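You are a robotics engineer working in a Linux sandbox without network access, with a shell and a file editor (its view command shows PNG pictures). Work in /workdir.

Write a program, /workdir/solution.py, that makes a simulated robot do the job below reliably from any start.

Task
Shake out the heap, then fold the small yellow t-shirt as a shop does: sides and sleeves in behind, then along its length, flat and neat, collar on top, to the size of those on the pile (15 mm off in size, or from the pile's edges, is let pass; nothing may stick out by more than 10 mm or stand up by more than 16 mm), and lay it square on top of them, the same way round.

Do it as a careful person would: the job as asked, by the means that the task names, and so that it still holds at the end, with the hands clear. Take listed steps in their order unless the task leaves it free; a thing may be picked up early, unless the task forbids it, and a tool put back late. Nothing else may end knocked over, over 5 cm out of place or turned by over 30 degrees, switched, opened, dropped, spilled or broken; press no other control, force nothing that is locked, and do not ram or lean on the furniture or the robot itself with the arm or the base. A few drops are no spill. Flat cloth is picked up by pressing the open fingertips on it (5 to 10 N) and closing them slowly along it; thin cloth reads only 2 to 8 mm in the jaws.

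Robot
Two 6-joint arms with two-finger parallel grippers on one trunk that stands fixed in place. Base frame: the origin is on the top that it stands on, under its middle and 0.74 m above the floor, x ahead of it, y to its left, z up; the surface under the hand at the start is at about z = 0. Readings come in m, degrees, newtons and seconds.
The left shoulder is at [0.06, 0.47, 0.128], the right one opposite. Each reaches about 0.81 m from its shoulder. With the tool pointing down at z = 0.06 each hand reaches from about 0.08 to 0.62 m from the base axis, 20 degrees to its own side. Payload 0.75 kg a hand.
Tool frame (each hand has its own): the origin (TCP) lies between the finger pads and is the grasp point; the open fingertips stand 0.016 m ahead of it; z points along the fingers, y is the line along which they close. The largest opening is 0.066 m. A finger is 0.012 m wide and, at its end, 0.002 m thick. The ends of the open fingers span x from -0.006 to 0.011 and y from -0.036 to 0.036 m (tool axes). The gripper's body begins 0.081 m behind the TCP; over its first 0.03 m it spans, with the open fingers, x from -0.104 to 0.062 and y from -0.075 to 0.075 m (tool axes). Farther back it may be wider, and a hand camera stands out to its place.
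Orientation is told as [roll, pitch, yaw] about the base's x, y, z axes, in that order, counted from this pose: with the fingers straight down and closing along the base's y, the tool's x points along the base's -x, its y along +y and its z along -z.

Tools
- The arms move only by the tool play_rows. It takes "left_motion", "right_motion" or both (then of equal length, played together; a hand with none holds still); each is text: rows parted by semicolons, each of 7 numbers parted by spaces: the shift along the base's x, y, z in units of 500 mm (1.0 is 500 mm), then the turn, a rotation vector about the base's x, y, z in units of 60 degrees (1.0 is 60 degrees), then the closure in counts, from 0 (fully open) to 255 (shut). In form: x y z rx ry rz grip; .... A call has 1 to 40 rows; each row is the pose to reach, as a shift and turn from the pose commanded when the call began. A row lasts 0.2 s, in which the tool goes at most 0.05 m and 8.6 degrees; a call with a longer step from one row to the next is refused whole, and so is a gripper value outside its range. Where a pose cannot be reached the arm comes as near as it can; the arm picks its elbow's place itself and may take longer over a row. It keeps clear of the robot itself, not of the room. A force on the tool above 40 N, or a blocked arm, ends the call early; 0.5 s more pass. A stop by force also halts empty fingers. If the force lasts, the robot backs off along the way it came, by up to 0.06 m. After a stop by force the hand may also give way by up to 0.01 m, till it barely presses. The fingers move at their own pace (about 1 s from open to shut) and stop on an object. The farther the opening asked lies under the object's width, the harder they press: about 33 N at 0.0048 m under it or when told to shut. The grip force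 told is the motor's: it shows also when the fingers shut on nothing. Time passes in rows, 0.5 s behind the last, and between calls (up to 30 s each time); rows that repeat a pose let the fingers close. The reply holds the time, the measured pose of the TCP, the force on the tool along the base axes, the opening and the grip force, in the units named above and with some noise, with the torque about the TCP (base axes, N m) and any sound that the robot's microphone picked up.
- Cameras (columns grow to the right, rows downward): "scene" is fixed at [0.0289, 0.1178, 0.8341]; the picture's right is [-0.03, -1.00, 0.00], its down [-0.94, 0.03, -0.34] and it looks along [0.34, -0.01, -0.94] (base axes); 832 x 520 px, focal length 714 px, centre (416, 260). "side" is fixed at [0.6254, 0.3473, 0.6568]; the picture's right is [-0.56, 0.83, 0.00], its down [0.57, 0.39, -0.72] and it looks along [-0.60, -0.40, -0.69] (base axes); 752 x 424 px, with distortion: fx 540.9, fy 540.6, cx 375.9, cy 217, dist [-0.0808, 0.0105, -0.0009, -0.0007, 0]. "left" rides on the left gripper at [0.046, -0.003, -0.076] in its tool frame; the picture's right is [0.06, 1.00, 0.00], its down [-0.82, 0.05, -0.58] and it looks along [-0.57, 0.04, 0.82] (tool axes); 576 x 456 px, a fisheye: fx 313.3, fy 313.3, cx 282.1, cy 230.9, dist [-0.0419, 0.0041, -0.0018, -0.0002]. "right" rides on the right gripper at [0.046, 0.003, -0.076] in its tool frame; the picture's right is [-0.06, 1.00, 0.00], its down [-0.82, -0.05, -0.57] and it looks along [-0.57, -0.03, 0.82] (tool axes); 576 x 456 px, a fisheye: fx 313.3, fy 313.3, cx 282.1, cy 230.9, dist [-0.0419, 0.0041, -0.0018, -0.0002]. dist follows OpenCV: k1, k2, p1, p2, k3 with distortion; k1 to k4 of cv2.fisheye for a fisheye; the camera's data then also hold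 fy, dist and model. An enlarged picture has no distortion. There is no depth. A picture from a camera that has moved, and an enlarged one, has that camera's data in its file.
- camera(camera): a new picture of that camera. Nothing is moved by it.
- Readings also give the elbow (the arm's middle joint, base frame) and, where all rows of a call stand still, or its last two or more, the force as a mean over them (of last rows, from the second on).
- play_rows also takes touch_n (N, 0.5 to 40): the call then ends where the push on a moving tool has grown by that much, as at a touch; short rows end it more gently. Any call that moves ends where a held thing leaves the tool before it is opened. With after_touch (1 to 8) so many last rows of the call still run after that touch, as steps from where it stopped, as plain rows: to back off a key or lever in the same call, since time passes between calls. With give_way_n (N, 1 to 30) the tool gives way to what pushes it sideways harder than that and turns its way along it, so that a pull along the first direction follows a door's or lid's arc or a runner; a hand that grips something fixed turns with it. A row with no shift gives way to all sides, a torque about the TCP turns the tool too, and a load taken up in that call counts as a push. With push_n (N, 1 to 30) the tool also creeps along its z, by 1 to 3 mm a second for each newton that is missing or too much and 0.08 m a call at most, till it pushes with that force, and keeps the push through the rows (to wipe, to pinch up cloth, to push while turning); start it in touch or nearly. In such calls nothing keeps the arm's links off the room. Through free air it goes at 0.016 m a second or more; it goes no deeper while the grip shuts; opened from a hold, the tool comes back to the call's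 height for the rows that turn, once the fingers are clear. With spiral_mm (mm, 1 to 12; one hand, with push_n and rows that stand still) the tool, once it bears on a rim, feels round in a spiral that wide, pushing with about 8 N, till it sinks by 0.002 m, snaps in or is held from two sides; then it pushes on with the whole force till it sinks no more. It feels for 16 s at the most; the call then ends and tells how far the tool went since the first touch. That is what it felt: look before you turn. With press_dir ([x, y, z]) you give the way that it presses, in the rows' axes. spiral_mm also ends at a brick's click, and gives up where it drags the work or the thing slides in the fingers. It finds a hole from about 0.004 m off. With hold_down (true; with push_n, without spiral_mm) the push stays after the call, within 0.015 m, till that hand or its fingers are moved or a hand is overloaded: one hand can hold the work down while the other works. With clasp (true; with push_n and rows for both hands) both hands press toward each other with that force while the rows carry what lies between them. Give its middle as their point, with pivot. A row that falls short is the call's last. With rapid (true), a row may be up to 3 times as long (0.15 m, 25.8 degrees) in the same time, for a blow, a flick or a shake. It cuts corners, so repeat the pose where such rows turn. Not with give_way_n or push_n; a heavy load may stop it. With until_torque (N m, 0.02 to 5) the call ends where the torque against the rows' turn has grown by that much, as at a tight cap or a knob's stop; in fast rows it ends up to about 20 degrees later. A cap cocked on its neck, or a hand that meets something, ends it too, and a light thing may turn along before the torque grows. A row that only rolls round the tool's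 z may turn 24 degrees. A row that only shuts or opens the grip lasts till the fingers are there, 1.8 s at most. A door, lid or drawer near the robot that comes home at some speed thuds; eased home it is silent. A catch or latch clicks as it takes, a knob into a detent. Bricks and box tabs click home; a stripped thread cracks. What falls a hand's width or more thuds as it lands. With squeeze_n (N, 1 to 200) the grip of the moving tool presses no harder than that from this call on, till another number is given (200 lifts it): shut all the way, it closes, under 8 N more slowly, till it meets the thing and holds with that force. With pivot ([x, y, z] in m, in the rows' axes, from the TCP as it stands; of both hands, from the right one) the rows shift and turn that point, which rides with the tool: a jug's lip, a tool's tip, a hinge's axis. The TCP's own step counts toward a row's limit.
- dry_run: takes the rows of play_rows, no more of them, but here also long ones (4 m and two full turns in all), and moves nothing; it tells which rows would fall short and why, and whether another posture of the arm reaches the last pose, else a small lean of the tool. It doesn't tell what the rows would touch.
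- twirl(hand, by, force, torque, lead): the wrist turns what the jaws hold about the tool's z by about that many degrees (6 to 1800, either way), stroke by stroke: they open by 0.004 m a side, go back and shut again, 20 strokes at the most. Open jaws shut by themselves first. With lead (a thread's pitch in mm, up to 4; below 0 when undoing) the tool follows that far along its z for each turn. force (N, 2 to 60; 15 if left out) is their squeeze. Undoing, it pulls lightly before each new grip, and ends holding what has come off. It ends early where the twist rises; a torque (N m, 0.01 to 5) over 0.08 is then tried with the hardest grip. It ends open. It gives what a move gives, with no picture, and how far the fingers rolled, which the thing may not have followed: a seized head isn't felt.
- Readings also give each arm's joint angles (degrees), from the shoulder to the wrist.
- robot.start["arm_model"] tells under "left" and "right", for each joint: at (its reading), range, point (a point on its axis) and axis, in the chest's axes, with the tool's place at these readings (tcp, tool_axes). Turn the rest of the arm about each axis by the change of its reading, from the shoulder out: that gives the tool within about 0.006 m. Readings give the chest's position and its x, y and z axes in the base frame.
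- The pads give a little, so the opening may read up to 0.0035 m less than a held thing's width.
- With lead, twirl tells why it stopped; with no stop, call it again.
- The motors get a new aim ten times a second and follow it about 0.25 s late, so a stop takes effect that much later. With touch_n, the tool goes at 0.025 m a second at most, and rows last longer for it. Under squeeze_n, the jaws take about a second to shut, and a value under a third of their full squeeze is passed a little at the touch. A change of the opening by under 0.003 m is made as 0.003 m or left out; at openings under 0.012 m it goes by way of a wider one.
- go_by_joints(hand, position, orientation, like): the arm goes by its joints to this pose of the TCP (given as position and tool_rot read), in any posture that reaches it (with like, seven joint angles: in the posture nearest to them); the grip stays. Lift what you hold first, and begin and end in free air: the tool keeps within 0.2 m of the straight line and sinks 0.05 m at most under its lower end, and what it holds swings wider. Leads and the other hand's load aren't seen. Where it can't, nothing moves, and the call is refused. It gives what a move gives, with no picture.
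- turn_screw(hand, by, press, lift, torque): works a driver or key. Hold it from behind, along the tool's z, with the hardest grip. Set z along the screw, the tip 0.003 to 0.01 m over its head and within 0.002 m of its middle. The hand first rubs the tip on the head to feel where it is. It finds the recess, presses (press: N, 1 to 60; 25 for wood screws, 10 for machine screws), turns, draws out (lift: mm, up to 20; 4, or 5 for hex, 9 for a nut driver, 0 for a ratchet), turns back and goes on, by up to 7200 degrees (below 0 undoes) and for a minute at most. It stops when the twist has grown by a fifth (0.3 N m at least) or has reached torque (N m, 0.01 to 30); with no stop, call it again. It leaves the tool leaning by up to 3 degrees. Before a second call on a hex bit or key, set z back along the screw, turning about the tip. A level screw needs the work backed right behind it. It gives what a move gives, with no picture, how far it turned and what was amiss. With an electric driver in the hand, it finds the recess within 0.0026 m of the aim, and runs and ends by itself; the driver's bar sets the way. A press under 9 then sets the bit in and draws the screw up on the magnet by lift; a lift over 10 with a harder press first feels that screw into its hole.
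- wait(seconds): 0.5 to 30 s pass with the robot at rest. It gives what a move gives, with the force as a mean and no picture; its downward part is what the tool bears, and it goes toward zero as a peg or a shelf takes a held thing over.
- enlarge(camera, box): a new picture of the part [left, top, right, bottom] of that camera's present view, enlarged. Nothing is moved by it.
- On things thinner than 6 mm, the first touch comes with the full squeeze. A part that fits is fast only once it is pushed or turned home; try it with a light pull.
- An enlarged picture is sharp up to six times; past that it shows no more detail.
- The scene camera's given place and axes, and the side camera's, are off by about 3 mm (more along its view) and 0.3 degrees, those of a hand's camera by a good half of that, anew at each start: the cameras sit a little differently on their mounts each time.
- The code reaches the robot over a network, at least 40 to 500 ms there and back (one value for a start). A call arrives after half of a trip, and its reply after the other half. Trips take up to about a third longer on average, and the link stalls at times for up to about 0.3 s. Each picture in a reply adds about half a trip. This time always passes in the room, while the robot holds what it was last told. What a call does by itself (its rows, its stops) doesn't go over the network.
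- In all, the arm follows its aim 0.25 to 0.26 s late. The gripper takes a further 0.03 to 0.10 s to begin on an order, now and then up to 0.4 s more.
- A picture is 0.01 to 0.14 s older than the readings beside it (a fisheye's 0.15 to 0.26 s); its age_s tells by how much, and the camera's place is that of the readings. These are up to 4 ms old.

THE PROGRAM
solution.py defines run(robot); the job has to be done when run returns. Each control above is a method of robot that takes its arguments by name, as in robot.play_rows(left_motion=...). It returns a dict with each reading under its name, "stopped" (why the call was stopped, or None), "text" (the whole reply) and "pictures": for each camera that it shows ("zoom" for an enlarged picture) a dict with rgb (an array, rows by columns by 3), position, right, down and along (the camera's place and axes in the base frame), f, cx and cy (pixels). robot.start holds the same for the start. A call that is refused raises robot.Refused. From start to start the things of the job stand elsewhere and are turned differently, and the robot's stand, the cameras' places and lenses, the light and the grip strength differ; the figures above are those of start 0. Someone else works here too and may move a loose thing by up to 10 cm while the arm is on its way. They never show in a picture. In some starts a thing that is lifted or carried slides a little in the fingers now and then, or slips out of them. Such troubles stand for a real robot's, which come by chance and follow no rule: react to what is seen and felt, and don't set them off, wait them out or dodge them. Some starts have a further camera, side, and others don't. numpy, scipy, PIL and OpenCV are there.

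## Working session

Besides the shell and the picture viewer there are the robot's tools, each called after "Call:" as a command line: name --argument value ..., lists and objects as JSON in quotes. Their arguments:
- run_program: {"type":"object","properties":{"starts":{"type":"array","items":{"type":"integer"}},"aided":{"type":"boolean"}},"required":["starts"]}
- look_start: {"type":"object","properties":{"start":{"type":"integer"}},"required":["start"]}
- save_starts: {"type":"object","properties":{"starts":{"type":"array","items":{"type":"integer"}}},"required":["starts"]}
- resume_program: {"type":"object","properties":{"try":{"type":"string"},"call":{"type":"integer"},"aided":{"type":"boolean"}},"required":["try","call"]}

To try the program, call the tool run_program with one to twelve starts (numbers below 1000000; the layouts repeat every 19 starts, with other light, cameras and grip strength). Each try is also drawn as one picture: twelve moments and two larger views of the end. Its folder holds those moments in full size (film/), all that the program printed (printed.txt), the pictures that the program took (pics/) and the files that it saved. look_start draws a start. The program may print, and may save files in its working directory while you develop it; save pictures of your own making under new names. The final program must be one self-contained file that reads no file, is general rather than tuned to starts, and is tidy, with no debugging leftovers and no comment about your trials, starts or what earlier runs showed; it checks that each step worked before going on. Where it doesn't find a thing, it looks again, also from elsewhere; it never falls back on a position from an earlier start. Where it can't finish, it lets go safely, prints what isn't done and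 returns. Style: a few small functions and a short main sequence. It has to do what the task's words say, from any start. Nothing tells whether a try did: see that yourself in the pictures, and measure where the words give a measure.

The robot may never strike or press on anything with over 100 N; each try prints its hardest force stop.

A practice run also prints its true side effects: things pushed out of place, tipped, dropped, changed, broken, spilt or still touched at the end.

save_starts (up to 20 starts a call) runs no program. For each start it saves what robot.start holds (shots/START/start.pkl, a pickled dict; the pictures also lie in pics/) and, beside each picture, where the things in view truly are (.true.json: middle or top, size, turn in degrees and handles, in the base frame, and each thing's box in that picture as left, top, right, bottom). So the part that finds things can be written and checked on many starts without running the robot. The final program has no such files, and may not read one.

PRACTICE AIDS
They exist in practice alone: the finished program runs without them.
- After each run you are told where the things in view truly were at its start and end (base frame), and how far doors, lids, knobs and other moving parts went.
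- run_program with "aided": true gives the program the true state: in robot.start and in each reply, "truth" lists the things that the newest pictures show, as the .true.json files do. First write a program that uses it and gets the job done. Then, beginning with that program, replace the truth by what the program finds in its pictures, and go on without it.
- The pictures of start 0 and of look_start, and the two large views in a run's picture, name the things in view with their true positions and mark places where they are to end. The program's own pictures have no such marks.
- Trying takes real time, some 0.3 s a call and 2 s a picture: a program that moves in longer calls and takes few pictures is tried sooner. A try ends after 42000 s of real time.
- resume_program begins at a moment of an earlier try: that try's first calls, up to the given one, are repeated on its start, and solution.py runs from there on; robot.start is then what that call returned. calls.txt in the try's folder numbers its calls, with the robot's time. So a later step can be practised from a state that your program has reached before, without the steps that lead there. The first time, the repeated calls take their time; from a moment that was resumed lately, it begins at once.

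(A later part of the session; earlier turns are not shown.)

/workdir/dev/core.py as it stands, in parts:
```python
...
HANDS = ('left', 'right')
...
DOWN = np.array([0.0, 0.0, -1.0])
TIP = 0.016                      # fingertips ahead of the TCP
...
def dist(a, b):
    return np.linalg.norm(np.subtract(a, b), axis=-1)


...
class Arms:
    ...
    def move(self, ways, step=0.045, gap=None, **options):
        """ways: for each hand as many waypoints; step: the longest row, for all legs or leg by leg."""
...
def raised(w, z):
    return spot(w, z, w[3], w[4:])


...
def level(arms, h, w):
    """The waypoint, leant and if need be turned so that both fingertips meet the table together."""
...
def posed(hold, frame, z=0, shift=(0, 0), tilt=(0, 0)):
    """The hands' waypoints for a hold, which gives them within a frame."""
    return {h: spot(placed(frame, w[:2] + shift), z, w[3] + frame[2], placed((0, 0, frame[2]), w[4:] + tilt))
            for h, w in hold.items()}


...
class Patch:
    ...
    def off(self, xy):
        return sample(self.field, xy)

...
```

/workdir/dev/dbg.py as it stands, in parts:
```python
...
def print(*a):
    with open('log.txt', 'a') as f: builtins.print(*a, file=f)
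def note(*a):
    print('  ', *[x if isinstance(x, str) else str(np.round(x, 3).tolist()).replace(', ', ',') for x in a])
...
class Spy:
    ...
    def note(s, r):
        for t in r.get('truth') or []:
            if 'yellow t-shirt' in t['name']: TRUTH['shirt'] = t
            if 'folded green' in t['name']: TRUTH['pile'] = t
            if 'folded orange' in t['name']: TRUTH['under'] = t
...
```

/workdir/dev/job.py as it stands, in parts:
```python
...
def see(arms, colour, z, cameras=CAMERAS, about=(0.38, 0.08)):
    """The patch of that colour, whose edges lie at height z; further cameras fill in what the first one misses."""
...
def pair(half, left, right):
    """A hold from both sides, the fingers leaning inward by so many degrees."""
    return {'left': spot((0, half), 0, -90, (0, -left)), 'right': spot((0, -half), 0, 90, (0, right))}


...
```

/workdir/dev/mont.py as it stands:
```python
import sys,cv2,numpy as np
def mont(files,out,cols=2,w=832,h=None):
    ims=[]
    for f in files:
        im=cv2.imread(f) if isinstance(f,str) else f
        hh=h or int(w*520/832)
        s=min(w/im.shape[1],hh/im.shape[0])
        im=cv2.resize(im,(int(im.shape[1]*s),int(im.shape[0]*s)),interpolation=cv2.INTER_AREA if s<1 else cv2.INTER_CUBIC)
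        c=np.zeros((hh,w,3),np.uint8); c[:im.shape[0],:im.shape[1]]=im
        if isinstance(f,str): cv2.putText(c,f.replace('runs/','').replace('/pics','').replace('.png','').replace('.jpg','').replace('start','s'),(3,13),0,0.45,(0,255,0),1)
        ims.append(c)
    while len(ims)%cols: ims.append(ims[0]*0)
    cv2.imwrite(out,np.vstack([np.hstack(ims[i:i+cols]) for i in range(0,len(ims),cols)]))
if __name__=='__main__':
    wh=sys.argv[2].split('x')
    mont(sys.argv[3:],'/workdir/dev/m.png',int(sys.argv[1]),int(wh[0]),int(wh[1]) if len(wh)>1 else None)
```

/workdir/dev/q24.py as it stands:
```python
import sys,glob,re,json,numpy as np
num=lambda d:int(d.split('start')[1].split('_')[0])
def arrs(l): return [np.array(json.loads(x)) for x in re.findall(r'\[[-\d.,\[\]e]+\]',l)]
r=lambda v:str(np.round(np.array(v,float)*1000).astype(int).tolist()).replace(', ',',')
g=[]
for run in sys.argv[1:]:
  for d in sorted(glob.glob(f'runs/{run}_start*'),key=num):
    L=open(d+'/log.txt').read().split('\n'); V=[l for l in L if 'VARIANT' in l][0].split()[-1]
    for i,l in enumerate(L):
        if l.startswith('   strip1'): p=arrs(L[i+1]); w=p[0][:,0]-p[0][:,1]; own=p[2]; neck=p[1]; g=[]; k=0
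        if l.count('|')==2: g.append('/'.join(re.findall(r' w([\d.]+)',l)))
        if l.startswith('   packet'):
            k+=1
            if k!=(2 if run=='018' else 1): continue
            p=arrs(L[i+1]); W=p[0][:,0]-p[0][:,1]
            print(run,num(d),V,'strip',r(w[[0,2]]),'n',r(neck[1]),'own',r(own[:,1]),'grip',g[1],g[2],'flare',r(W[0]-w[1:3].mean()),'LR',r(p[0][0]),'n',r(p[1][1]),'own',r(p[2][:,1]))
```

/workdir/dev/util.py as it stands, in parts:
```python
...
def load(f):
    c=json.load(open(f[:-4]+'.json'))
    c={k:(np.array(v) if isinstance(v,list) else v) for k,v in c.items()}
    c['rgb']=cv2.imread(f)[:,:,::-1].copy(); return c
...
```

```bash
cd /workdir; ls runs/021_start1900 runs/021_start1900/film; cat start0/pics/000_scene.true.json 2>/dev/null | head -c 3000; ls start0/pics shots | head -40
```

```text
runs/021_start1900:
calls.txt
face_scene036.jpg
film
film.png
log.txt
out00.npy
out01.npy
out02.npy
out03.npy
out04.npy
out05.npy
out06.npy
out07.npy
out08.npy
out09.npy
pack_scene095.jpg
pack_side097.jpg
pics
printed.txt
snap079.jpg
solution.py
top00.jpg
top01.jpg
top02.jpg
top03.jpg
top04.jpg
top05.jpg
top06.jpg
top07.jpg
top08.jpg
top09.jpg

runs/021_start1900/film:
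00_0s.png
01_12s.png
02_39s.png
03_57s.png
04_79s.png
05_83s.png
06_110s.png
07_130s.png
08_159s.png
09_174s.png
10_215s.png
11_231s.png
shots:
0
1
10
100
1003
1004
1005
101
102
11
12
13
14
15
16
17
18
19
1900
1920
1941
1961
1983
2
20
2003
2043
2064
2084
21
2106
2127
3
300012
300013
4
460
480
5
```

```bash
cd /workdir; python3 dev/mont.py 4 480x465 runs/021_start1900/top0[6-9].jpg runs/021_start3929/top0[7-9].jpg runs/021_start3929/top10.jpg; grep -n "slide_pile\|truepile" runs/020_start3952/log.txt | grep -v "find_pile\|park" | cut -c1-140
```

```text
89:   truepile [0.339,0.412,-35.0] under [-0.001,0.004]
92:#92 188.2s/1471 slide_pile/call | l [335,408,44] e[-1,0,-1] F[0,0,4] w66.1
93:#93 189.6s/1472 slide_pile/call | l [335,408,44] e[-1,0,-8] F[-1,0,6] w66.1
94:#94 193.0s/1478 slide_pile/call | l [310,164,44] e[3,6,-9] F[-4,9,10] w65.3
98:   truepile [0.315,0.178,0.0] under [0.005,0.005]
123:   truepile [0.315,0.178,0.0] under [0.005,0.005] BOX [[-0.104,0.067],[-0.092,-0.077],[0.094,-0.063],[0.076,0.093]] top 0.073
136:   truepile [0.315,0.178,0.0] under [0.005,0.005] BOX [[-0.104,0.067],[-0.092,-0.077],[0.094,-0.063],[0.076,0.093]] top 0.073
148:   truepile [0.315,0.178,0.0] under [0.005,0.005]
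151:#141 287.0s/2466 slide_pile/call | l [311,173,44] e[-1,-1,-1] F[0,0,3] w65.7
152:#142 288.4s/2468 slide_pile/call | l [311,173,44] e[-1,-1,-8] F[0,0,8] w65.7
153:#143 291.6s/2475 slide_pile/call | l [335,408,44] e[1,-7,-9] F[3,-3,10] w65.9
157:   truepile [0.342,0.402,-35.0] under [-0.002,0.005]
245:   truepile [0.342,0.402,-35.0] under [-0.002,0.005]
248:#235 478.9s/4349 slide_pile/call | l [338,399,44] e[-1,0,-1] F[0,-1,4] w66.1
249:#236 480.3s/4350 slide_pile/call | l [338,399,44] e[-1,0,-8] F[0,0,6] w66.1
250:#237 483.5s/4357 slide_pile/call | l [310,172,44] e[3,6,-9] F[-4,9,8] w65.3
254:   truepile [0.315,0.185,0.0] under [-0.004,0.024]
279:   truepile [0.315,0.185,0.0] under [-0.004,0.024] BOX [[-0.093,0.062],[-0.092,-0.076],[0.089,-0.08],[0.094,0.062]] top 0.075
290:   truepile [0.338,0.412,-26.0] under [-0.009,0.001] BOX [[-0.092,-0.073],[0.089,-0.078],[0.095,0.066],[-0.093,0.065]] top 0.075
301:   truepile [0.338,0.412,-26.0] under [-0.009,0.001] BOX [[-0.092,-0.073],[0.089,-0.078],[0.095,0.066],[-0.093,0.065]] top 0.075
```

View /workdir/dev/m.png

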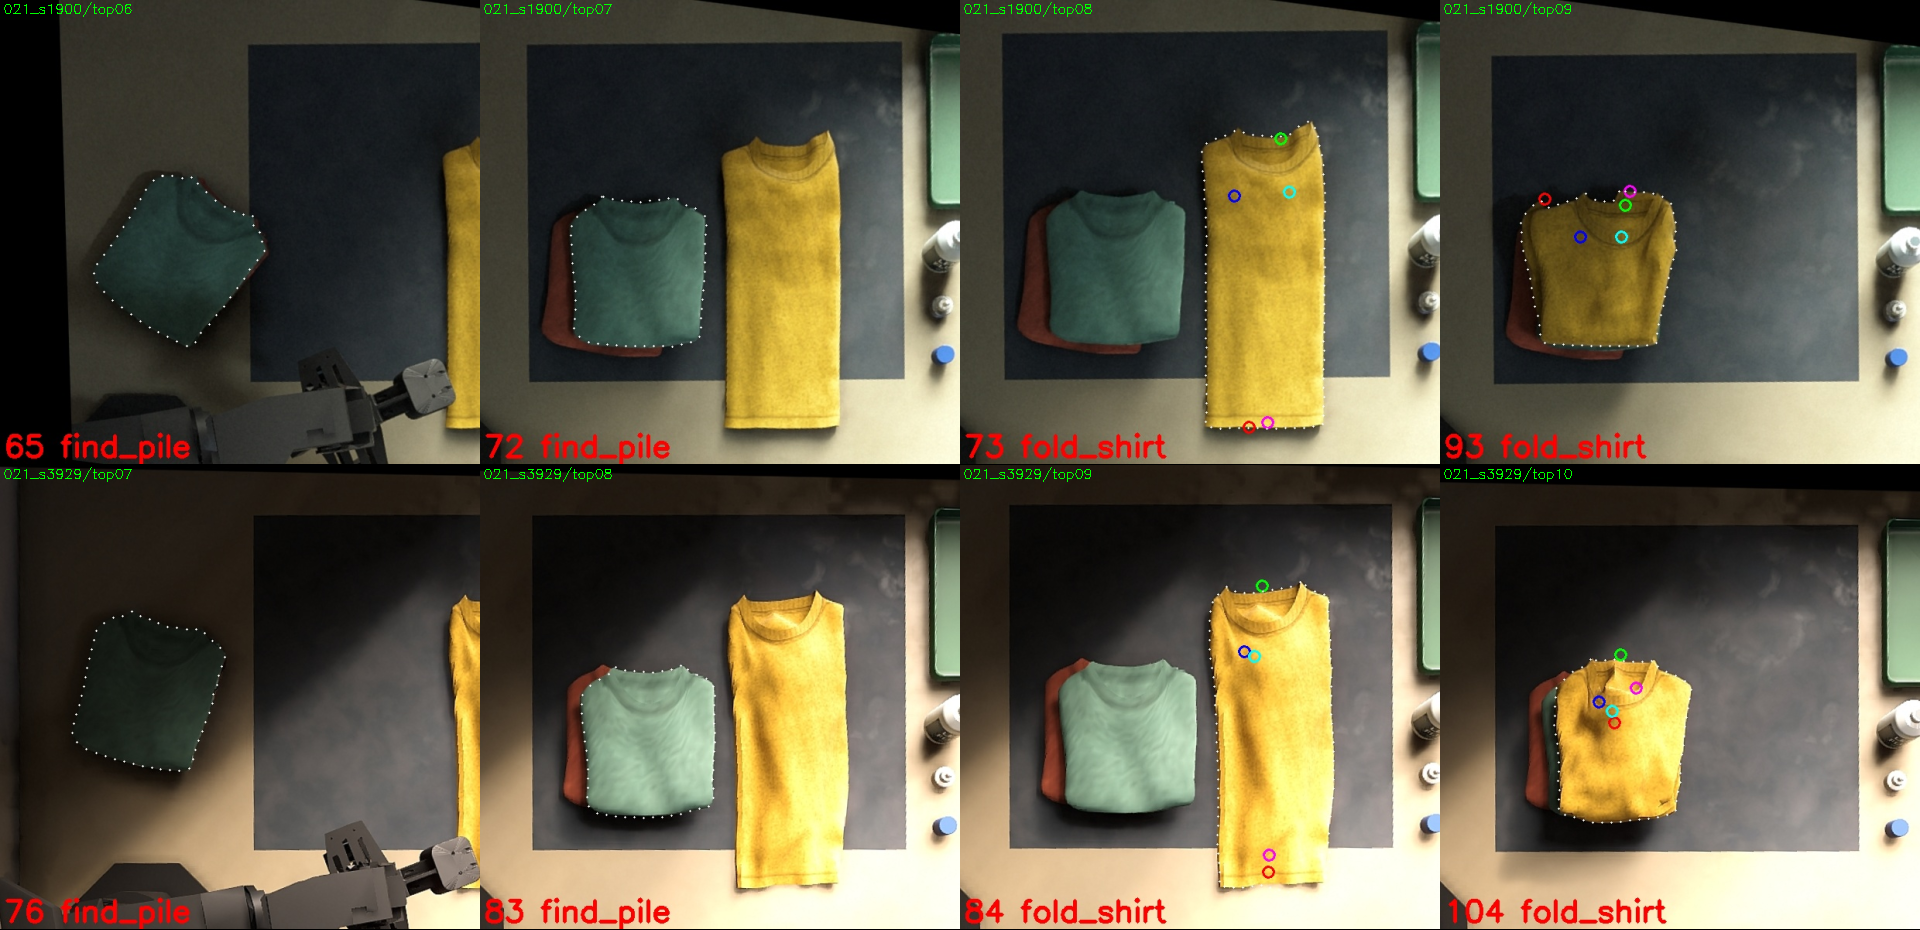

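View /workdir/runs/021_start3887/film.png

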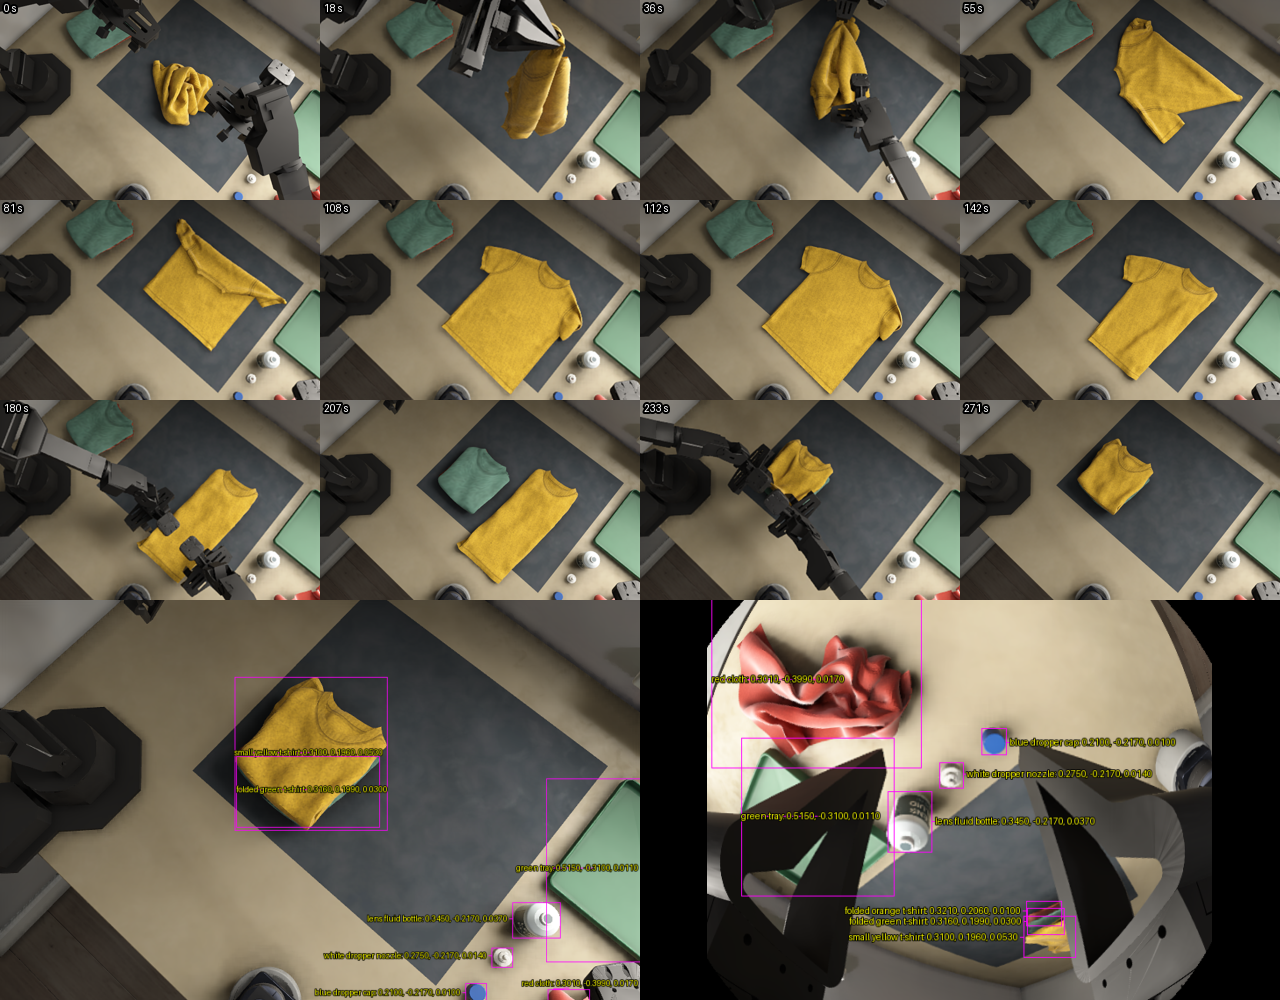

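```bash
cd /workdir; cat runs/021_start3887/printed.txt | head -30; ls shots/1900 shots/1900/pics; cat shots/1900/pics/*scene*.true.json | python3 -c "
import json,sys
for t in json.load(sys.stdin):
    if 'shirt' in t['name']: print(t)
    else: print(t['name'])
"; sed -n '/strip1/,$p' runs/021_start3887/log.txt | cut -c1-170
```

```text
shots/1900:
pics
start.pkl

shots/1900/pics:
000_left.json
000_left.png
000_left.true.json
000_right.json
000_right.png
000_right.true.json
000_scene.json
000_scene.png
000_scene.true.json
000_side.json
000_side.png
000_side.true.json
   strip1 [0.315,0.004,-4.933] [0.399,0.17]
   profile [[0.084,-0.077],[0.08,-0.083],[0.076,-0.085],[0.078,-0.084]] neck [0.179,-0.003] own [[-0.197,0.066],[-0.177,-0.004],[0.101,0.003],[0.087,-0.039]]
#86 213.1s/2289 fold_onto/pinch | l [319,19,3] e[2,-4,8] F[0,2,15] w42.0 | r [316,-19,3] e[-1,1,5] F[-3,-3,10] w41.2
#87 219.3s/2463 fold_shirt/fold_onto/pinch | l [319,19,3] e[2,-4,8] F[2,-3,12] w8.4 | r [316,-19,3] e[1,3,5] F[-1,-4,13] w6.8
#88 222.1s/2535 fold_onto | l [319,16,285] e[0,1,-10] F[-5,5,-5] w7.0 | r [316,-16,285] e[1,5,-23] F[0,1,-4] w6.3
#89 226.2s/2649 fold_onto | l [435,209,266] e[4,1,-13] F[10,-4,3] w7.0 | r [434,177,266] e[1,2,-21] F[-7,-7,-3] w6.1
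#92 228.8s/2712 fold_onto | l [377,210,211] e[3,2,-11] F[8,-3,1] w7.0 | r [379,177,219] e[0,3,-35] F[5,8,-2] w5.9
#93 230.5s/2770 fold_onto | l [309,219,152] e[0,1,-5] F[6,-4,1] w7.0 | r [310,173,176] e[-3,4,-32] F[7,15,0] w5.9
#94 232.7s/2843 fold_onto | l [247,222,68] e[0,-2,1] F[1,-4,1] w7.0 | r [249,174,95] e[-4,1,-21] F[3,10,-1] w5.9
#95 235.4s/2935 fold_shirt/fold_onto/let_go | l [247,222,68] e[0,0,0] F[1,-2,0] w23.9 | r [249,174,95] e[-4,2,-20] F[0,6,0] w23.8
#96 237.0s/2975 fold_onto | l [224,224,111] e[-2,5,-8] F[1,-1,-4] w23.9 | r [225,178,131] e[1,-3,-33] F[0,1,-5] w23.8
#97 239.3s/2978 fold_onto | l [237,321,181] e[-2,1,-3] F[-4,4,-4] w23.9 | r [228,81,181] e[0,4,-24] F[4,12,1] w23.8
#98 242.9s/2981 fold_onto/park | l [280,470,200] e[-2,-1,-3] F[-4,-1,-4] w23.9 | r [200,-300,200] e[0,4,-5] F[2,4,1] w23.8
#99 243.9s/2981 fold_shirt/fold_onto/park/jump | l [280,470,200] e[-2,-1,-3] F[-3,0,-1] w23.9
#100 244.9s/2982 fold_shirt/fold_onto/park/jump | r [200,-300,200] e[0,1,-4] F[2,3,0] w23.8
#101 253.7s/3110 pat | l [293,156,104] e[-2,4,-9] F[-2,2,-2] w48.1
#102 259.9s/3206 pat | l [353,140,104] e[-3,1,-19] F[1,-1,-4] w48.1
#103 263.2s/3215 pat/park | l [280,470,200] e[3,-2,-3] F[5,0,2] w48.1
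#104 264.2s/3215 fold_onto/pat/park/jump | l [280,470,200] e[1,-1,-4] F[5,0,3] w48.1
   truth [[0.418,0.272,0.048],[0.393,0.199,0.053],[0.359,0.222,0.052],[0.324,0.153,0.061]] neck [0.403,0.188,0.053] open 0.27 top 0.072
   truepile [0.316,0.199,-3.0] under [0.005,0.007] BOX [[-0.087,0.072],[-0.09,-0.086],[0.088,-0.08],[0.098,0.078]] top 0.072
   top10 (call 105) scene
   packet [0.319,0.203,0.451] [0.201,0.182] [-0.099,-0.087] [0.105,0.096] [0.317,0.2,-2.315]
   profile [[0.095,-0.083],[0.087,-0.084],[0.078,-0.085]] neck [0.086,-0.008] own [[0.098,0.076],[0.076,0.002],[0.041,0.024],[0.008,-0.047]]
Folded to 201 x 182 mm, up to 6 mm off the edges of the pile.
   check 0.002 0.006 0.01 2.767
   CHECK FAILED
#110 267.8s/3221 clear_hands/let_go | l [280,470,200] e[1,-1,-4] F[6,0,1] w50.9 | r [200,-300,200] e[0,1,-4] F[2,3,2] w49.8
#111 269.0s/3221 clear_hands/park | l [280,470,200] e[1,-1,-4] F[6,0,1] w50.9 | r [200,-300,200] e[0,1,-4] F[2,4,0] w49.8
#112 269.9s/3222 clear_hands/park/jump | l [280,470,200] e[1,-1,-4] F[5,0,0] w50.9
#113 270.9s/3222 clear_hands/park/jump | r [200,-300,200] e[0,1,-4] F[2,4,1] w49.8
   CAPPEDTraceback (most recent call last):
  File "<string>", line 4, in <module>
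    if 'shirt' in t['name']: print(t)
                  ~^^^^^^^^
TypeError: string indices must be integers, not 'str'
```

```bash
cd /workdir
cp dev/job.py dev/job_021.py; cp dev/core.py dev/core_021.py
cat > dev/v7.py <<'EOF'

LIMIT, CAP, ALL_FACES, FORCE, VARIANT = 0, 230, False, False, [0]
def fold_shirt(arms):
    shirt = see(arms, yellow, 0.004)
    c = np.array([(x, y) for x in np.arange(0.2, 0.34, 0.01) for y in np.arange(-0.03, 0.1, 0.01)])
    ok = np.min([shirt.off(c + d) for d in [(0.035, 0.03), (0.035, -0.03), (-0.035, 0), (0.04, 0.07), (0.04, -0.07)]], 0)
    c = c[np.argmax(np.minimum(ok, 0.03) - 0.1 * dist(c, (0.315, 0)))]; note('place', c)
    hold = posed(pair(0.025, 34, 45), np.array([*c, 0]), 0.003)
    hold = {h: level(arms, h, w) for h, w in hold.items()}
    arms.move({h: [raised(w, 0.13), raised(w, 0.03)] for h, w in hold.items()}, gap=0.06)
    for roll in (0, -15, -10, -5, -2.5, 0, 2.5, 5, 10, 15, 0):
        ws = {h: w + (0, 0, 0, 0, roll, 0) for h, w in hold.items()}
        arms.move({h: [raised(w, 0.025), raised(w, 0.008)] for h, w in ws.items()}, 0.015)
        arms.move({h: [raised(w, 0.008)] * 10 for h, w in ws.items()}, push_n=8)
        out = []
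        for h in HANDS:
            rot = Rot.from_euler('xyz', arms.reading[h + '_tool_rot'], True); y = rot.apply([0, 1, 0]); y = y * np.sign(y[0])
            out += [np.degrees(np.arcsin(y[2])), 1000 * (arms.reading[h + '_position'] + TIP * rot.apply(DOWN))[2], arms.reading[h + '_ft_force'][2], arms.reading[h + '_wrist_torque'][1]]
        note('ROLL', roll, out)
    raise TimeoutError
EOF
cat dev/core.py dev/job.py dev/dbg.py dev/v7.py > solution.py; python3 -c "import ast;ast.parse(open('solution.py').read())"; python3 dev/q24.py 018 020 | cut -c1-150
```

```text
018 1900 [0,0,0] strip [163,158] n -19 own [-4,24,-18,48] grip 4.6/5.0 4.6/5.0 flare 50 LR [105,-103] n -35 own [-46,94,6,16]
018 1941 [1,1,1] strip [163,157] n 2 own [15,-11,43,-38] grip 7.3/5.6 7.0/5.3 flare 29 LR [97,-89] n 4 own [50,-30,30,-30]
018 1961 [0,0,0] strip [159,154] n -9 own [37,-28,38,-46] grip 7.5/6.0 7.0/5.3 flare 29 LR [94,-88] n -11 own [58,-23,35,-31]
018 1983 [1,0,1] strip [150,152] n -9 own [20,-22,40,-30] grip 6.3/7.1 6.1/7.0 flare 21 LR [84,-86] n -22 own [21,-21,27,-27]
018 2003 [0,1,1] strip [162,162] n 15 own [25,-20,22,31] grip 7.5/6.8 3.7/6.5 flare 52 LR [118,-93] n -7 own [112,-27,-8,40]
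018 2043 [1,1,0] strip [152,148] n 14 own [-9,-18,47,-32] grip 4.7/7.1 4.7/6.8 flare 40 LR [95,-91] n 21 own [39,-45,25,-35]
018 2064 [0,0,1] strip [153,156] n -26 own [25,-6,64,-20] grip 4.5/4.7 4.5/4.5 flare 42 LR [97,-98] n -21 own [59,-50,28,-15]
018 2084 [1,1,0] strip [147,150] n 5 own [-11,1,-34,32] grip 6.6/6.2 4.3/4.5 flare 15 LR [96,-66] n 26 own [-7,64,-35,63]
018 2106 [1,0,0] strip [138,140] n 3 own [14,-11,-28,-31] grip 6.5/6.1 6.5/5.8 flare 33 LR [93,-79] n 3 own [67,-51,5,-32]
018 2127 [0,1,0] strip [155,151] n -4 own [25,-10,-35,-29] grip 4.4/6.3 4.4/5.9 flare 28 LR [90,-88] n -2 own [43,-38,-15,-4]
020 1920 [0] strip [153,148] n 12 own [16,0,51,-16] grip 6.3/7.1 5.9/6.1 flare 62 LR [98,-112] n 21 own [69,-91,-28,-54]
020 3807 [1] strip [150,156] n 9 own [36,-20,-49,-46] grip 7.7/6.3 3.5/5.3 flare 35 LR [96,-94] n -3 own [73,-46,-1,-1]
020 3829 [1] strip [133,140] n -1 own [10,-42,45,-32] grip 6.4/5.2 6.4/4.9 flare 44 LR [90,-93] n 0 own [78,-10,23,-48]
020 3829 [1] strip [150,147] n 11 own [9,-16,59,-28] grip 6.7/4.9 6.4/4.9 flare 30 LR [92,-85] n 13 own [45,-11,31,-41]
020 3863 [0] strip [153,149] n 15 own [12,-29,12,-20] grip 5.0/4.6 4.8/4.4 flare 66 LR [110,-104] n -2 own [72,-29,-13,-10]
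020 3887 [0] strip [162,154] n -2 own [70,-8,34,-40] grip 6.7/7.0 6.1/6.5 flare 48 LR [99,-104] n -16 own [71,-28,15,-8]
020 3887 [0] strip [167,161] n -6 own [42,10,18,-30] grip 6.1/6.7 5.1/6.3 flare 33 LR [90,-102] n -11 own [34,-28,9,-24]
020 3909 [0] strip [143,140] n 4 own [7,2,49,-18] grip 3.8/4.6 3.6/4.4 flare 50 LR [98,-90] n -2 own [68,-52,39,-32]
020 3929 [0] strip [150,148] n 21 own [20,-16,51,-34] grip 8.0/8.0 6.8/7.6 flare 41 LR [101,-87] n 22 own [64,-15,31,-29]
020 3950 [0] strip [141,139] n 5 own [10,-2,49,-29] grip 6.6/4.2 6.4/4.2 flare 37 LR [79,-96] n -8 own [35,-35,40,-50]
020 3952 [0] strip [147,150] n 20 own [32,-11,22,5] grip 6.5/4.7 4.7/4.5 flare 37 LR [106,-78] n 25 own [79,-12,29,-1]
020 3952 [0] strip [147,146] n 8 own [19,-9,5,-12] grip 4.3/5.0 4.0/5.0 flare 39 LR [86,-96] n 4 own [47,-33,-10,-22]
020 3987 [0] strip [152,153] n 11 own [15,-12,51,-33] grip 4.6/4.2 4.2/4.2 flare 66 LR [95,-122] n -18 own [74,-87,-3,-47]
```

Call:
run_program --starts '[3829,3887,3929,3950,3952,3987,1900,2106]' --aided true

```text
start 3829: the program ran to its end; ended at 61 s after 32 calls; force stops 0; side effects: none; picture: runs/022_start3829/film.png
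truly, at the start (base frame, m): small yellow t-shirt middle [0.345, 0.106, 0.023], its own corners (two of the hem, then the upper outer ends) [[0.421, 0.056, 0.002], [0.414, 0.148, 0.015], [0.369, 0.206, 0.01], [0.296, 0.01, 0.001]], the middle of its top edge [0.294, 0.205, 0.013], 24% lying open; lens fluid bottle middle [0.345, -0.217, 0.037], turned -90.0 degrees; white dropper nozzle middle [0.275, -0.217, 0.014], turned 90.0 degrees; blue dropper cap middle [0.21, -0.217, 0.01], turned 90.0 degrees; folded green t-shirt middle [0.396, 0.43, 0.03], turned -60.0 degrees; folded orange t-shirt middle [0.397, 0.437, 0.01], turned -62.0 degrees; green tray middle [0.515, -0.31, 0.011], turned -90.0 degrees; red cloth middle [0.301, -0.399, 0.017], its own corners [[0.217, -0.335, 0.01], [0.269, -0.381, 0.001], [0.283, -0.527, 0.001], [0.404, -0.385, 0.001]], 29% lying open
truly, at the end (base frame, m): small yellow t-shirt middle [0.345, 0.106, 0.023], its own corners (two of the hem, then the upper outer ends) [[0.421, 0.056, 0.002], [0.414, 0.148, 0.015], [0.369, 0.206, 0.01], [0.296, 0.01, 0.001]], the middle of its top edge [0.294, 0.205, 0.013], 24% lying open; blue dropper cap middle [0.21, -0.217, 0.01], turned 90.0 degrees; folded green t-shirt middle [0.396, 0.43, 0.03], turned -60.0 degrees; white dropper nozzle middle [0.275, -0.217, 0.014], turned 90.0 degrees; folded orange t-shirt middle [0.397, 0.437, 0.01], turned -62.0 degrees; red cloth middle [0.301, -0.399, 0.017], its own corners [[0.217, -0.335, 0.01], [0.269, -0.381, 0.001], [0.283, -0.527, 0.001], [0.404, -0.385, 0.001]], 29% lying open; lens fluid bottle middle [0.345, -0.217, 0.037], turned -90.0 degrees; green tray middle [0.515, -0.31, 0.011], turned -90.0 degrees; nylon glide ring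 middle [0.12, -0.645, 0.006], turned 90.0 degrees

start 3887: the program ran to its end; ended at 64 s after 36 calls; force stops 1, the hardest at 43 N; side effects: none; picture: runs/022_start3887/film.png
truly, at the start (base frame, m): small yellow t-shirt middle [0.342, 0.114, 0.025], its own corners (two of the hem, then the upper outer ends) [[0.325, 0.087, 0.001], [0.343, 0.009, 0.002], [0.305, 0.041, 0.005], [0.359, 0.172, 0.008]], the middle of its top edge [0.253, 0.052, 0.002], 25% lying open; lens fluid bottle middle [0.345, -0.217, 0.037], turned -90.0 degrees; white dropper nozzle middle [0.275, -0.217, 0.014], turned 90.0 degrees; blue dropper cap middle [0.21, -0.217, 0.01], turned 90.0 degrees; folded green t-shirt middle [0.332, 0.452, 0.03], turned -101.0 degrees; folded orange t-shirt middle [0.336, 0.455, 0.01], turned -104.0 degrees; red cloth middle [0.301, -0.399, 0.017], its own corners [[0.217, -0.335, 0.01], [0.269, -0.381, 0.001], [0.283, -0.527, 0.001], [0.403, -0.385, 0.001]], 29% lying open; green tray middle [0.515, -0.31, 0.011], turned -90.0 degrees
truly, at the end (base frame, m): small yellow t-shirt middle [0.342, 0.114, 0.025], its own corners (two of the hem, then the upper outer ends) [[0.325, 0.087, 0.001], [0.343, 0.009, 0.002], [0.305, 0.041, 0.005], [0.359, 0.172, 0.008]], the middle of its top edge [0.253, 0.052, 0.002], 25% lying open; blue dropper cap middle [0.21, -0.217, 0.01], turned 90.0 degrees; white dropper nozzle middle [0.275, -0.217, 0.014], turned 90.0 degrees; red cloth middle [0.301, -0.399, 0.017], its own corners [[0.217, -0.335, 0.01], [0.269, -0.381, 0.001], [0.283, -0.527, 0.001], [0.403, -0.385, 0.001]], 29% lying open; lens fluid bottle middle [0.345, -0.217, 0.037], turned -90.0 degrees; folded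 green t-shirt middle [0.332, 0.452, 0.03], turned -101.0 degrees; folded orange t-shirt middle [0.336, 0.455, 0.01], turned -104.0 degrees; green tray middle [0.515, -0.31, 0.011], turned -90.0 degrees

start 3929: the program ran to its end; ended at 68 s after 32 calls; force stops 0; side effects: none; picture: runs/022_start3929/film.png
truly, at the start (base frame, m): small yellow t-shirt middle [0.338, 0.114, 0.023], its own corners (two of the hem, then the upper outer ends) [[0.414, 0.165, 0.002], [0.327, 0.194, 0.014], [0.255, 0.176, 0.01], [0.407, 0.032, 0.001]], the middle of its top edge [0.227, 0.106, 0.013], 24% lying open; lens fluid bottle middle [0.345, -0.217, 0.037], turned -90.0 degrees; white dropper nozzle middle [0.275, -0.217, 0.014], turned 90.0 degrees; folded green t-shirt middle [0.385, 0.462, 0.03], turned -105.0 degrees; blue dropper cap middle [0.21, -0.217, 0.01], turned 90.0 degrees; folded orange t-shirt middle [0.389, 0.466, 0.01], turned -107.0 degrees; green tray middle [0.515, -0.31, 0.011], turned -90.0 degrees; red cloth middle [0.301, -0.399, 0.017], its own corners [[0.217, -0.335, 0.01], [0.269, -0.381, 0.001], [0.283, -0.527, 0.001], [0.404, -0.385, 0.001]], 29% lying open
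truly, at the end (base frame, m): small yellow t-shirt middle [0.338, 0.114, 0.023], its own corners (two of the hem, then the upper outer ends) [[0.414, 0.165, 0.002], [0.327, 0.194, 0.014], [0.255, 0.176, 0.01], [0.407, 0.032, 0.001]], the middle of its top edge [0.227, 0.106, 0.013], 24% lying open; folded green t-shirt middle [0.385, 0.462, 0.03], turned -105.0 degrees; blue dropper cap middle [0.21, -0.217, 0.01], turned 90.0 degrees; folded orange t-shirt middle [0.389, 0.466, 0.01], turned -107.0 degrees; white dropper nozzle middle [0.275, -0.217, 0.014], turned 90.0 degrees; red cloth middle [0.301, -0.399, 0.017], its own corners [[0.217, -0.335, 0.01], [0.269, -0.381, 0.001], [0.283, -0.527, 0.001], [0.404, -0.385, 0.001]], 29% lying open; lens fluid bottle middle [0.345, -0.217, 0.037], turned -90.0 degrees; green tray middle [0.515, -0.31, 0.011], turned -90.0 degrees

start 3950: the program ran to its end; ended at 56 s after 32 calls; force stops 0; side effects: none; picture: runs/022_start3950/film.png
truly, at the start (base frame, m): small yellow t-shirt middle [0.326, 0.099, 0.025], its own corners (two of the hem, then the upper outer ends) [[0.35, 0.119, 0.001], [0.359, 0.199, 0.002], [0.384, 0.156, 0.005], [0.29, 0.05, 0.008]], the middle of its top edge [0.43, 0.129, 0.002], 25% lying open; folded green t-shirt middle [0.347, 0.374, 0.03], turned -67.0 degrees; folded orange t-shirt middle [0.349, 0.385, 0.01], turned -70.0 degrees; lens fluid bottle middle [0.345, -0.217, 0.037], turned -90.0 degrees; white dropper nozzle middle [0.275, -0.217, 0.014], turned 90.0 degrees; blue dropper cap middle [0.21, -0.217, 0.01], turned 90.0 degrees; green tray middle [0.515, -0.31, 0.011], turned -90.0 degrees; red cloth middle [0.301, -0.399, 0.017],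 its own corners [[0.217, -0.335, 0.01], [0.269, -0.381, 0.001], [0.283, -0.527, 0.001], [0.404, -0.385, 0.001]], 29% lying open
truly, at the end (base frame, m): small yellow t-shirt middle [0.326, 0.099, 0.025], its own corners (two of the hem, then the upper outer ends) [[0.35, 0.119, 0.001], [0.359, 0.199, 0.002], [0.384, 0.156, 0.005], [0.29, 0.05, 0.008]], the middle of its top edge [0.43, 0.129, 0.002], 25% lying open; blue dropper cap middle [0.21, -0.217, 0.01], turned 90.0 degrees; folded green t-shirt middle [0.347, 0.374, 0.03], turned -67.0 degrees; white dropper nozzle middle [0.275, -0.217, 0.014], turned 90.0 degrees; folded orange t-shirt middle [0.349, 0.385, 0.01], turned -70.0 degrees; lens fluid bottle middle [0.345, -0.217, 0.037], turned -90.0 degrees; red cloth middle [0.301, -0.399, 0.017], its own corners [[0.217, -0.335, 0.01], [0.269, -0.381, 0.001], [0.283, -0.527, 0.001], [0.404, -0.385, 0.001]], 29% lying open; green tray middle [0.515, -0.31, 0.011], turned -90.0 degrees

start 3952: the program ran to its end; ended at 25 s after 21 calls; force stops 1, the hardest at 40 N; side effects: none; picture: runs/022_start3952/film.png
truly, at the start (base frame, m): small yellow t-shirt middle [0.334, 0.095, 0.023], its own corners (two of the hem, then the upper outer ends) [[0.269, 0.031, 0.002], [0.36, 0.019, 0.014], [0.426, 0.051, 0.01], [0.25, 0.163, 0.001]], the middle of its top edge [0.441, 0.124, 0.013], 24% lying open; lens fluid bottle middle [0.345, -0.217, 0.037], turned -90.0 degrees; white dropper nozzle middle [0.275, -0.217, 0.014], turned 90.0 degrees; blue dropper cap middle [0.21, -0.217, 0.01], turned 90.0 degrees; folded green t-shirt middle [0.339, 0.412, 0.03], turned -125.0 degrees; folded orange t-shirt middle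 [0.34, 0.416, 0.01], turned -128.0 degrees; red cloth middle [0.301, -0.399, 0.017], its own corners [[0.217, -0.335, 0.01], [0.269, -0.381, 0.001], [0.283, -0.527, 0.001], [0.403, -0.385, 0.001]], 29% lying open; green tray middle [0.515, -0.31, 0.011], turned -90.0 degrees
truly, at the end (base frame, m): small yellow t-shirt middle [0.334, 0.095, 0.023], its own corners (two of the hem, then the upper outer ends) [[0.269, 0.031, 0.002], [0.36, 0.019, 0.014], [0.426, 0.051, 0.01], [0.25, 0.163, 0.001]], the middle of its top edge [0.441, 0.124, 0.013], 24% lying open; blue dropper cap middle [0.21, -0.217, 0.01], turned 90.0 degrees; white dropper nozzle middle [0.275, -0.217, 0.014], turned 90.0 degrees; red cloth middle [0.301, -0.399, 0.017], its own corners [[0.217, -0.335, 0.01], [0.269, -0.381, 0.001], [0.283, -0.527, 0.001], [0.403, -0.385, 0.001]], 29% lying open; lens fluid bottle middle [0.345, -0.217, 0.037], turned -90.0 degrees; folded green t-shirt middle [0.339, 0.412, 0.03], turned -125.0 degrees; folded orange t-shirt middle [0.34, 0.416, 0.01], turned -128.0 degrees; green tray middle [0.515, -0.31, 0.011], turned -90.0 degrees; nylon glide ring middle [0.12, -0.645, 0.006], turned 90.0 degrees

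start 3987: the program ran to its end; ended at 63 s after 32 calls; force stops 0; side effects: none; picture: runs/022_start3987/film.png
truly, at the start (base frame, m): small yellow t-shirt middle [0.346, 0.108, 0.025], its own corners (two of the hem, then the upper outer ends) [[0.316, 0.096, 0.001], [0.286, 0.022, 0.002], [0.274, 0.07, 0.005], [0.394, 0.146, 0.008]], the middle of its top edge [0.237, 0.109, 0.002], 25% lying open; lens fluid bottle middle [0.345, -0.217, 0.037], turned -90.0 degrees; white dropper nozzle middle [0.275, -0.217, 0.014], turned 90.0 degrees; blue dropper cap middle [0.21, -0.217, 0.01], turned 90.0 degrees; folded green t-shirt middle [0.434, 0.466, 0.03], turned -114.0 degrees; folded orange t-shirt middle [0.437, 0.467, 0.01], turned -117.0 degrees; green tray middle [0.515, -0.31, 0.011], turned -90.0 degrees; red cloth middle [0.301, -0.399, 0.017], its own corners [[0.217, -0.335, 0.01], [0.269, -0.381, 0.001], [0.283, -0.527, 0.001], [0.404, -0.385, 0.001]], 29% lying open
truly, at the end (base frame, m): small yellow t-shirt middle [0.346, 0.108, 0.025], its own corners (two of the hem, then the upper outer ends) [[0.316, 0.096, 0.001], [0.286, 0.022, 0.002], [0.274, 0.07, 0.005], [0.394, 0.146, 0.008]], the middle of its top edge [0.237, 0.109, 0.002], 25% lying open; blue dropper cap middle [0.21, -0.217, 0.01], turned 90.0 degrees; white dropper nozzle middle [0.275, -0.217, 0.014], turned 90.0 degrees; folded green t-shirt middle [0.434, 0.466, 0.03], turned -114.0 degrees; red cloth middle [0.301, -0.399, 0.017], its own corners [[0.217, -0.335, 0.01], [0.269, -0.381, 0.001], [0.283, -0.527, 0.001], [0.404, -0.385, 0.001]], 29% lying open; lens fluid bottle middle [0.345, -0.217, 0.037], turned -90.0 degrees; folded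 orange t-shirt middle [0.437, 0.467, 0.01], turned -117.0 degrees; green tray middle [0.515, -0.31, 0.011], turned -90.0 degrees

start 1900: the program ran to its end; ended at 63 s after 32 calls; force stops 0; side effects: none; picture: runs/022_start1900/film.png
truly, at the start (base frame, m): small yellow t-shirt middle [0.334, 0.095, 0.023], its own corners (two of the hem, then the upper outer ends) [[0.269, 0.031, 0.002], [0.36, 0.019, 0.014], [0.426, 0.051, 0.01], [0.25, 0.163, 0.001]], the middle of its top edge [0.441, 0.124, 0.013], 24% lying open; lens fluid bottle middle [0.345, -0.217, 0.037], turned -90.0 degrees; white dropper nozzle middle [0.275, -0.217, 0.014], turned 90.0 degrees; blue dropper cap middle [0.21, -0.217, 0.01], turned 90.0 degrees; folded green t-shirt middle [0.339, 0.412, 0.03], turned -125.0 degrees; folded orange t-shirt middle [0.34, 0.416, 0.01], turned -128.0 degrees; green tray middle [0.515, -0.31, 0.011], turned -90.0 degrees; red cloth middle [0.301, -0.399, 0.017], its own corners [[0.217, -0.335, 0.01], [0.269, -0.381, 0.001], [0.283, -0.527, 0.001], [0.403, -0.385, 0.001]], 29% lying open
truly, at the end (base frame, m): small yellow t-shirt middle [0.334, 0.095, 0.023], its own corners (two of the hem, then the upper outer ends) [[0.269, 0.031, 0.002], [0.36, 0.019, 0.014], [0.427, 0.051, 0.01], [0.25, 0.163, 0.001]], the middle of its top edge [0.441, 0.124, 0.013], 24% lying open; folded green t-shirt middle [0.339, 0.412, 0.03], turned -125.0 degrees; blue dropper cap middle [0.21, -0.217, 0.01], turned 90.0 degrees; folded orange t-shirt middle [0.34, 0.416, 0.01], turned -128.0 degrees; white dropper nozzle middle [0.275, -0.217, 0.014], turned 90.0 degrees; red cloth middle [0.301, -0.399, 0.017], its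 own corners [[0.217, -0.335, 0.01], [0.269, -0.381, 0.001], [0.283, -0.527, 0.001], [0.403, -0.385, 0.001]], 29% lying open; lens fluid bottle middle [0.345, -0.217, 0.037], turned -90.0 degrees; green tray middle [0.515, -0.31, 0.011], turned -90.0 degrees

start 2106: the program ran to its end; ended at 60 s after 32 calls; force stops 0; side effects: none; picture: runs/022_start2106/film.png
truly, at the start (base frame, m): small yellow t-shirt middle [0.346, 0.108, 0.025], its own corners (two of the hem, then the upper outer ends) [[0.316, 0.096, 0.001], [0.286, 0.022, 0.002], [0.274, 0.07, 0.005], [0.394, 0.145, 0.008]], the middle of its top edge [0.237, 0.109, 0.002], 25% lying open; lens fluid bottle middle [0.345, -0.217, 0.037], turned -90.0 degrees; white dropper nozzle middle [0.275, -0.217, 0.014], turned 90.0 degrees; blue dropper cap middle [0.21, -0.217, 0.01], turned 90.0 degrees; green tray middle [0.515, -0.31, 0.011], turned -90.0 degrees; folded green t-shirt middle [0.434, 0.465, 0.03], turned -114.0 degrees; red cloth middle [0.301, -0.399, 0.017], its own corners [[0.217, -0.335, 0.01], [0.269, -0.381, 0.001], [0.283, -0.527, 0.001], [0.403, -0.385, 0.001]], 29% lying open; folded orange t-shirt middle [0.437, 0.467, 0.01], turned -117.0 degrees
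truly, at the end (base frame, m): small yellow t-shirt middle [0.346, 0.108, 0.025], its own corners (two of the hem, then the upper outer ends) [[0.316, 0.096, 0.001], [0.286, 0.022, 0.002], [0.274, 0.07, 0.005], [0.394, 0.145, 0.008]], the middle of its top edge [0.237, 0.109, 0.002], 25% lying open; blue dropper cap middle [0.21, -0.217, 0.01], turned 90.0 degrees; white dropper nozzle middle [0.275, -0.217, 0.014], turned 90.0 degrees; folded green t-shirt middle [0.434, 0.465, 0.03], turned -114.0 degrees; red cloth middle [0.301, -0.399, 0.017], its own corners [[0.217, -0.335, 0.01], [0.269, -0.381, 0.001], [0.283, -0.527, 0.001], [0.403, -0.385, 0.001]], 29% lying open; lens fluid bottle middle [0.345, -0.217, 0.037], turned -90.0 degrees; folded orange t-shirt middle [0.437, 0.467, 0.01], turned -117.0 degrees; green tray middle [0.515, -0.31, 0.011], turned -90.0 degrees
```

```bash
cd /workdir; cat > dev/q25.py <<'EOF'
import sys,glob,re,json,numpy as np,cv2
num=lambda d:int(d.split('start')[1].split('_')[0])
ims=[]
for d in sorted(glob.glob('runs/022_start*'),key=num):
    L=open(d+'/log.txt').read().split('\n')
    A=np.array([[float(l.split()[1])]+json.loads(l.split()[2]) for l in L if 'ROLL' in l])
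    print(num(d),[l for l in L if 'place' in l],[l[-150:] for l in L if '!!' in l][:2])
    im=np.full((300,480,3),255,'u1')
    if len(A)>3:
        if num(d) in(1900,2106): print(np.round(A,1))
        for k,col in((1,(255,0,0)),(5,(0,0,255))):
            for a in A: cv2.circle(im,(int(240+a[k]*14),int(250-a[k+1]*14)),3,col,-1); cv2.drawMarker(im,(int(240+a[k]*14),int(150-a[k+3]*150)),col,1,5)
    cv2.line(im,(240,0),(240,300),0); cv2.line(im,(0,250),(480,250),0); cv2.putText(im,str(num(d)),(5,20),0,0.7,0)
    ims.append(im)
from mont import mont
mont(ims,'dev/m.png',4,480,300)
EOF
python3 dev/q25.py
```

```text
1900 ['   place [0.2,-0.02]'] [' right hand out of reach, approached as far as the arm can: row 2 (row 2: joint 6 at its end (1 is at the shoulder); short by 0.007 m and 3.0 degrees)', '! right hand out of reach, approached as far as the arm can: row 1 (row 1: joint 6 at its end (1 is at the shoulder); short by 0.01 m and 3.0 degrees)']
[[  0.    0.1   6.5  11.1  -0.2  -0.4  11.6   8.    0.2]
 [-15.  -13.6  14.2  11.3  -0.2 -12.5  18.3  11.9  -0.5]
 [-10.   -9.5  11.9  12.1  -0.2  -8.8  16.   13.2  -0.2]
 [ -5.   -4.9   9.3  10.8  -0.1  -4.2  13.4   9.6  -0.2]
 [ -2.5  -2.5   7.9  10.8  -0.1  -1.8  11.9  11.7  -0.4]
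 [  0.   -0.1   6.7  10.9  -0.2   0.   11.7  11.2   0.2]
 [  2.5   1.7   6.8  12.4   0.6   2.   13.   14.5   0.3]
 [  5.    4.6   8.1  12.2   0.5   3.9  13.9  10.5   0.3]
 [ 10.    9.2  10.8  12.3   0.5   8.   16.8  12.9   0.4]
 [ 15.   14.6  15.    2.9   0.   10.5  18.1   6.7   0.3]
 [  0.   -0.1   6.6   8.8  -0.1  -0.1  11.6   8.9   0.2]]
2106 ['   place [0.21,-0.03]'] [' right hand out of reach, approached as far as the arm can: row 2 (row 2: joint 6 at its end (1 is at the shoulder); short by 0.009 m and 3.0 degrees)', ' right hand out of reach, approached as far as the arm can: row 1 (row 1: joint 6 at its end (1 is at the shoulder); short by 0.002 m and 3.0 degrees)']
[[  0.   -0.2   8.   12.6   0.6  -0.    1.3  10.   -0.3]
 [-15.  -14.4  11.7  13.2  -0.3 -13.9   6.4   4.8  -0.2]
 [-10.  -10.2   9.4  11.1  -0.2  -9.1   4.4  13.8  -0.2]
 [ -5.   -5.    6.7  10.6  -0.1  -4.5   2.8   9.3  -0.3]
 [ -2.5  -2.8   6.8  10.3   0.5  -2.    2.1  11.8  -0.4]
 [  0.   -0.2   8.2  12.    0.5  -0.    1.3  11.9  -0.4]
 [  2.5   1.9   9.6  12.5   0.6   2.1   1.   10.7   0.2]
 [  5.    4.3  10.9  11.9   0.5   4.    2.6   8.9   0.3]
 [ 10.    9.5  14.1  12.    0.4   8.6   6.1  10.1   0.3]
 [ 15.   15.2  17.3  14.6   0.5  10.4   7.2  -3.1   0.1]
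 [  0.   -0.4   8.2   9.7   0.4   1.1   0.9   6.4  -0.2]]
3829 ['   place [0.21,0.01]'] [' right hand out of reach, approached as far as the arm can: row 2 (row 2: joint 6 at its end (1 is at the shoulder); short by 0.006 m and 3.0 degrees)', ' right hand out of reach, approached as far as the arm can: row 1 (row 1: joint 6 at its end (1 is at the shoulder); short by 0.009 m and 3.0 degrees)']
3887 ['   place [0.2,-0.03]'] ['! right hand out of reach, approached as far as the arm can: row 2 (row 2: joint 6 at its end (1 is at the shoulder); short by 0.01 m and 4.0 degrees)', 'n row 2 (left hand): the force on the tool passed its limit at 43 N (the readings are from after the stop); the commanded pose is now the measured one']
3929 ['   place [0.22,-0.03]'] [' right hand out of reach, approached as far as the arm can: row 3 (row 3: joint 6 at its end (1 is at the shoulder); short by 0.005 m and 1.0 degrees)', ' right hand out of reach, approached as far as the arm can: row 1 (row 1: joint 6 at its end (1 is at the shoulder); short by 0.007 m and 2.0 degrees)']
3950 ['   place [0.2,0.02]'] [' right hand out of reach, approached as far as the arm can: row 2 (row 2: joint 6 at its end (1 is at the shoulder); short by 0.007 m and 3.0 degrees)', ' right hand out of reach, approached as far as the arm can: row 1 (row 1: joint 6 at its end (1 is at the shoulder); short by 0.005 m and 3.0 degrees)']
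3952 ['   place [0.2,-0.03]'] [' row 4 (right hand): the force on the tool passed its limit at 40 N (the readings are from after the stop); the commanded pose is now the measured one']
3987 ['   place [0.21,-0.03]'] [' right hand out of reach, approached as far as the arm can: row 2 (row 2: joint 6 at its end (1 is at the shoulder); short by 0.008 m and 3.0 degrees)', ' right hand out of reach, approached as far as the arm can: row 1 (row 1: joint 6 at its end (1 is at the shoulder); short by 0.003 m and 3.0 degrees)']
```

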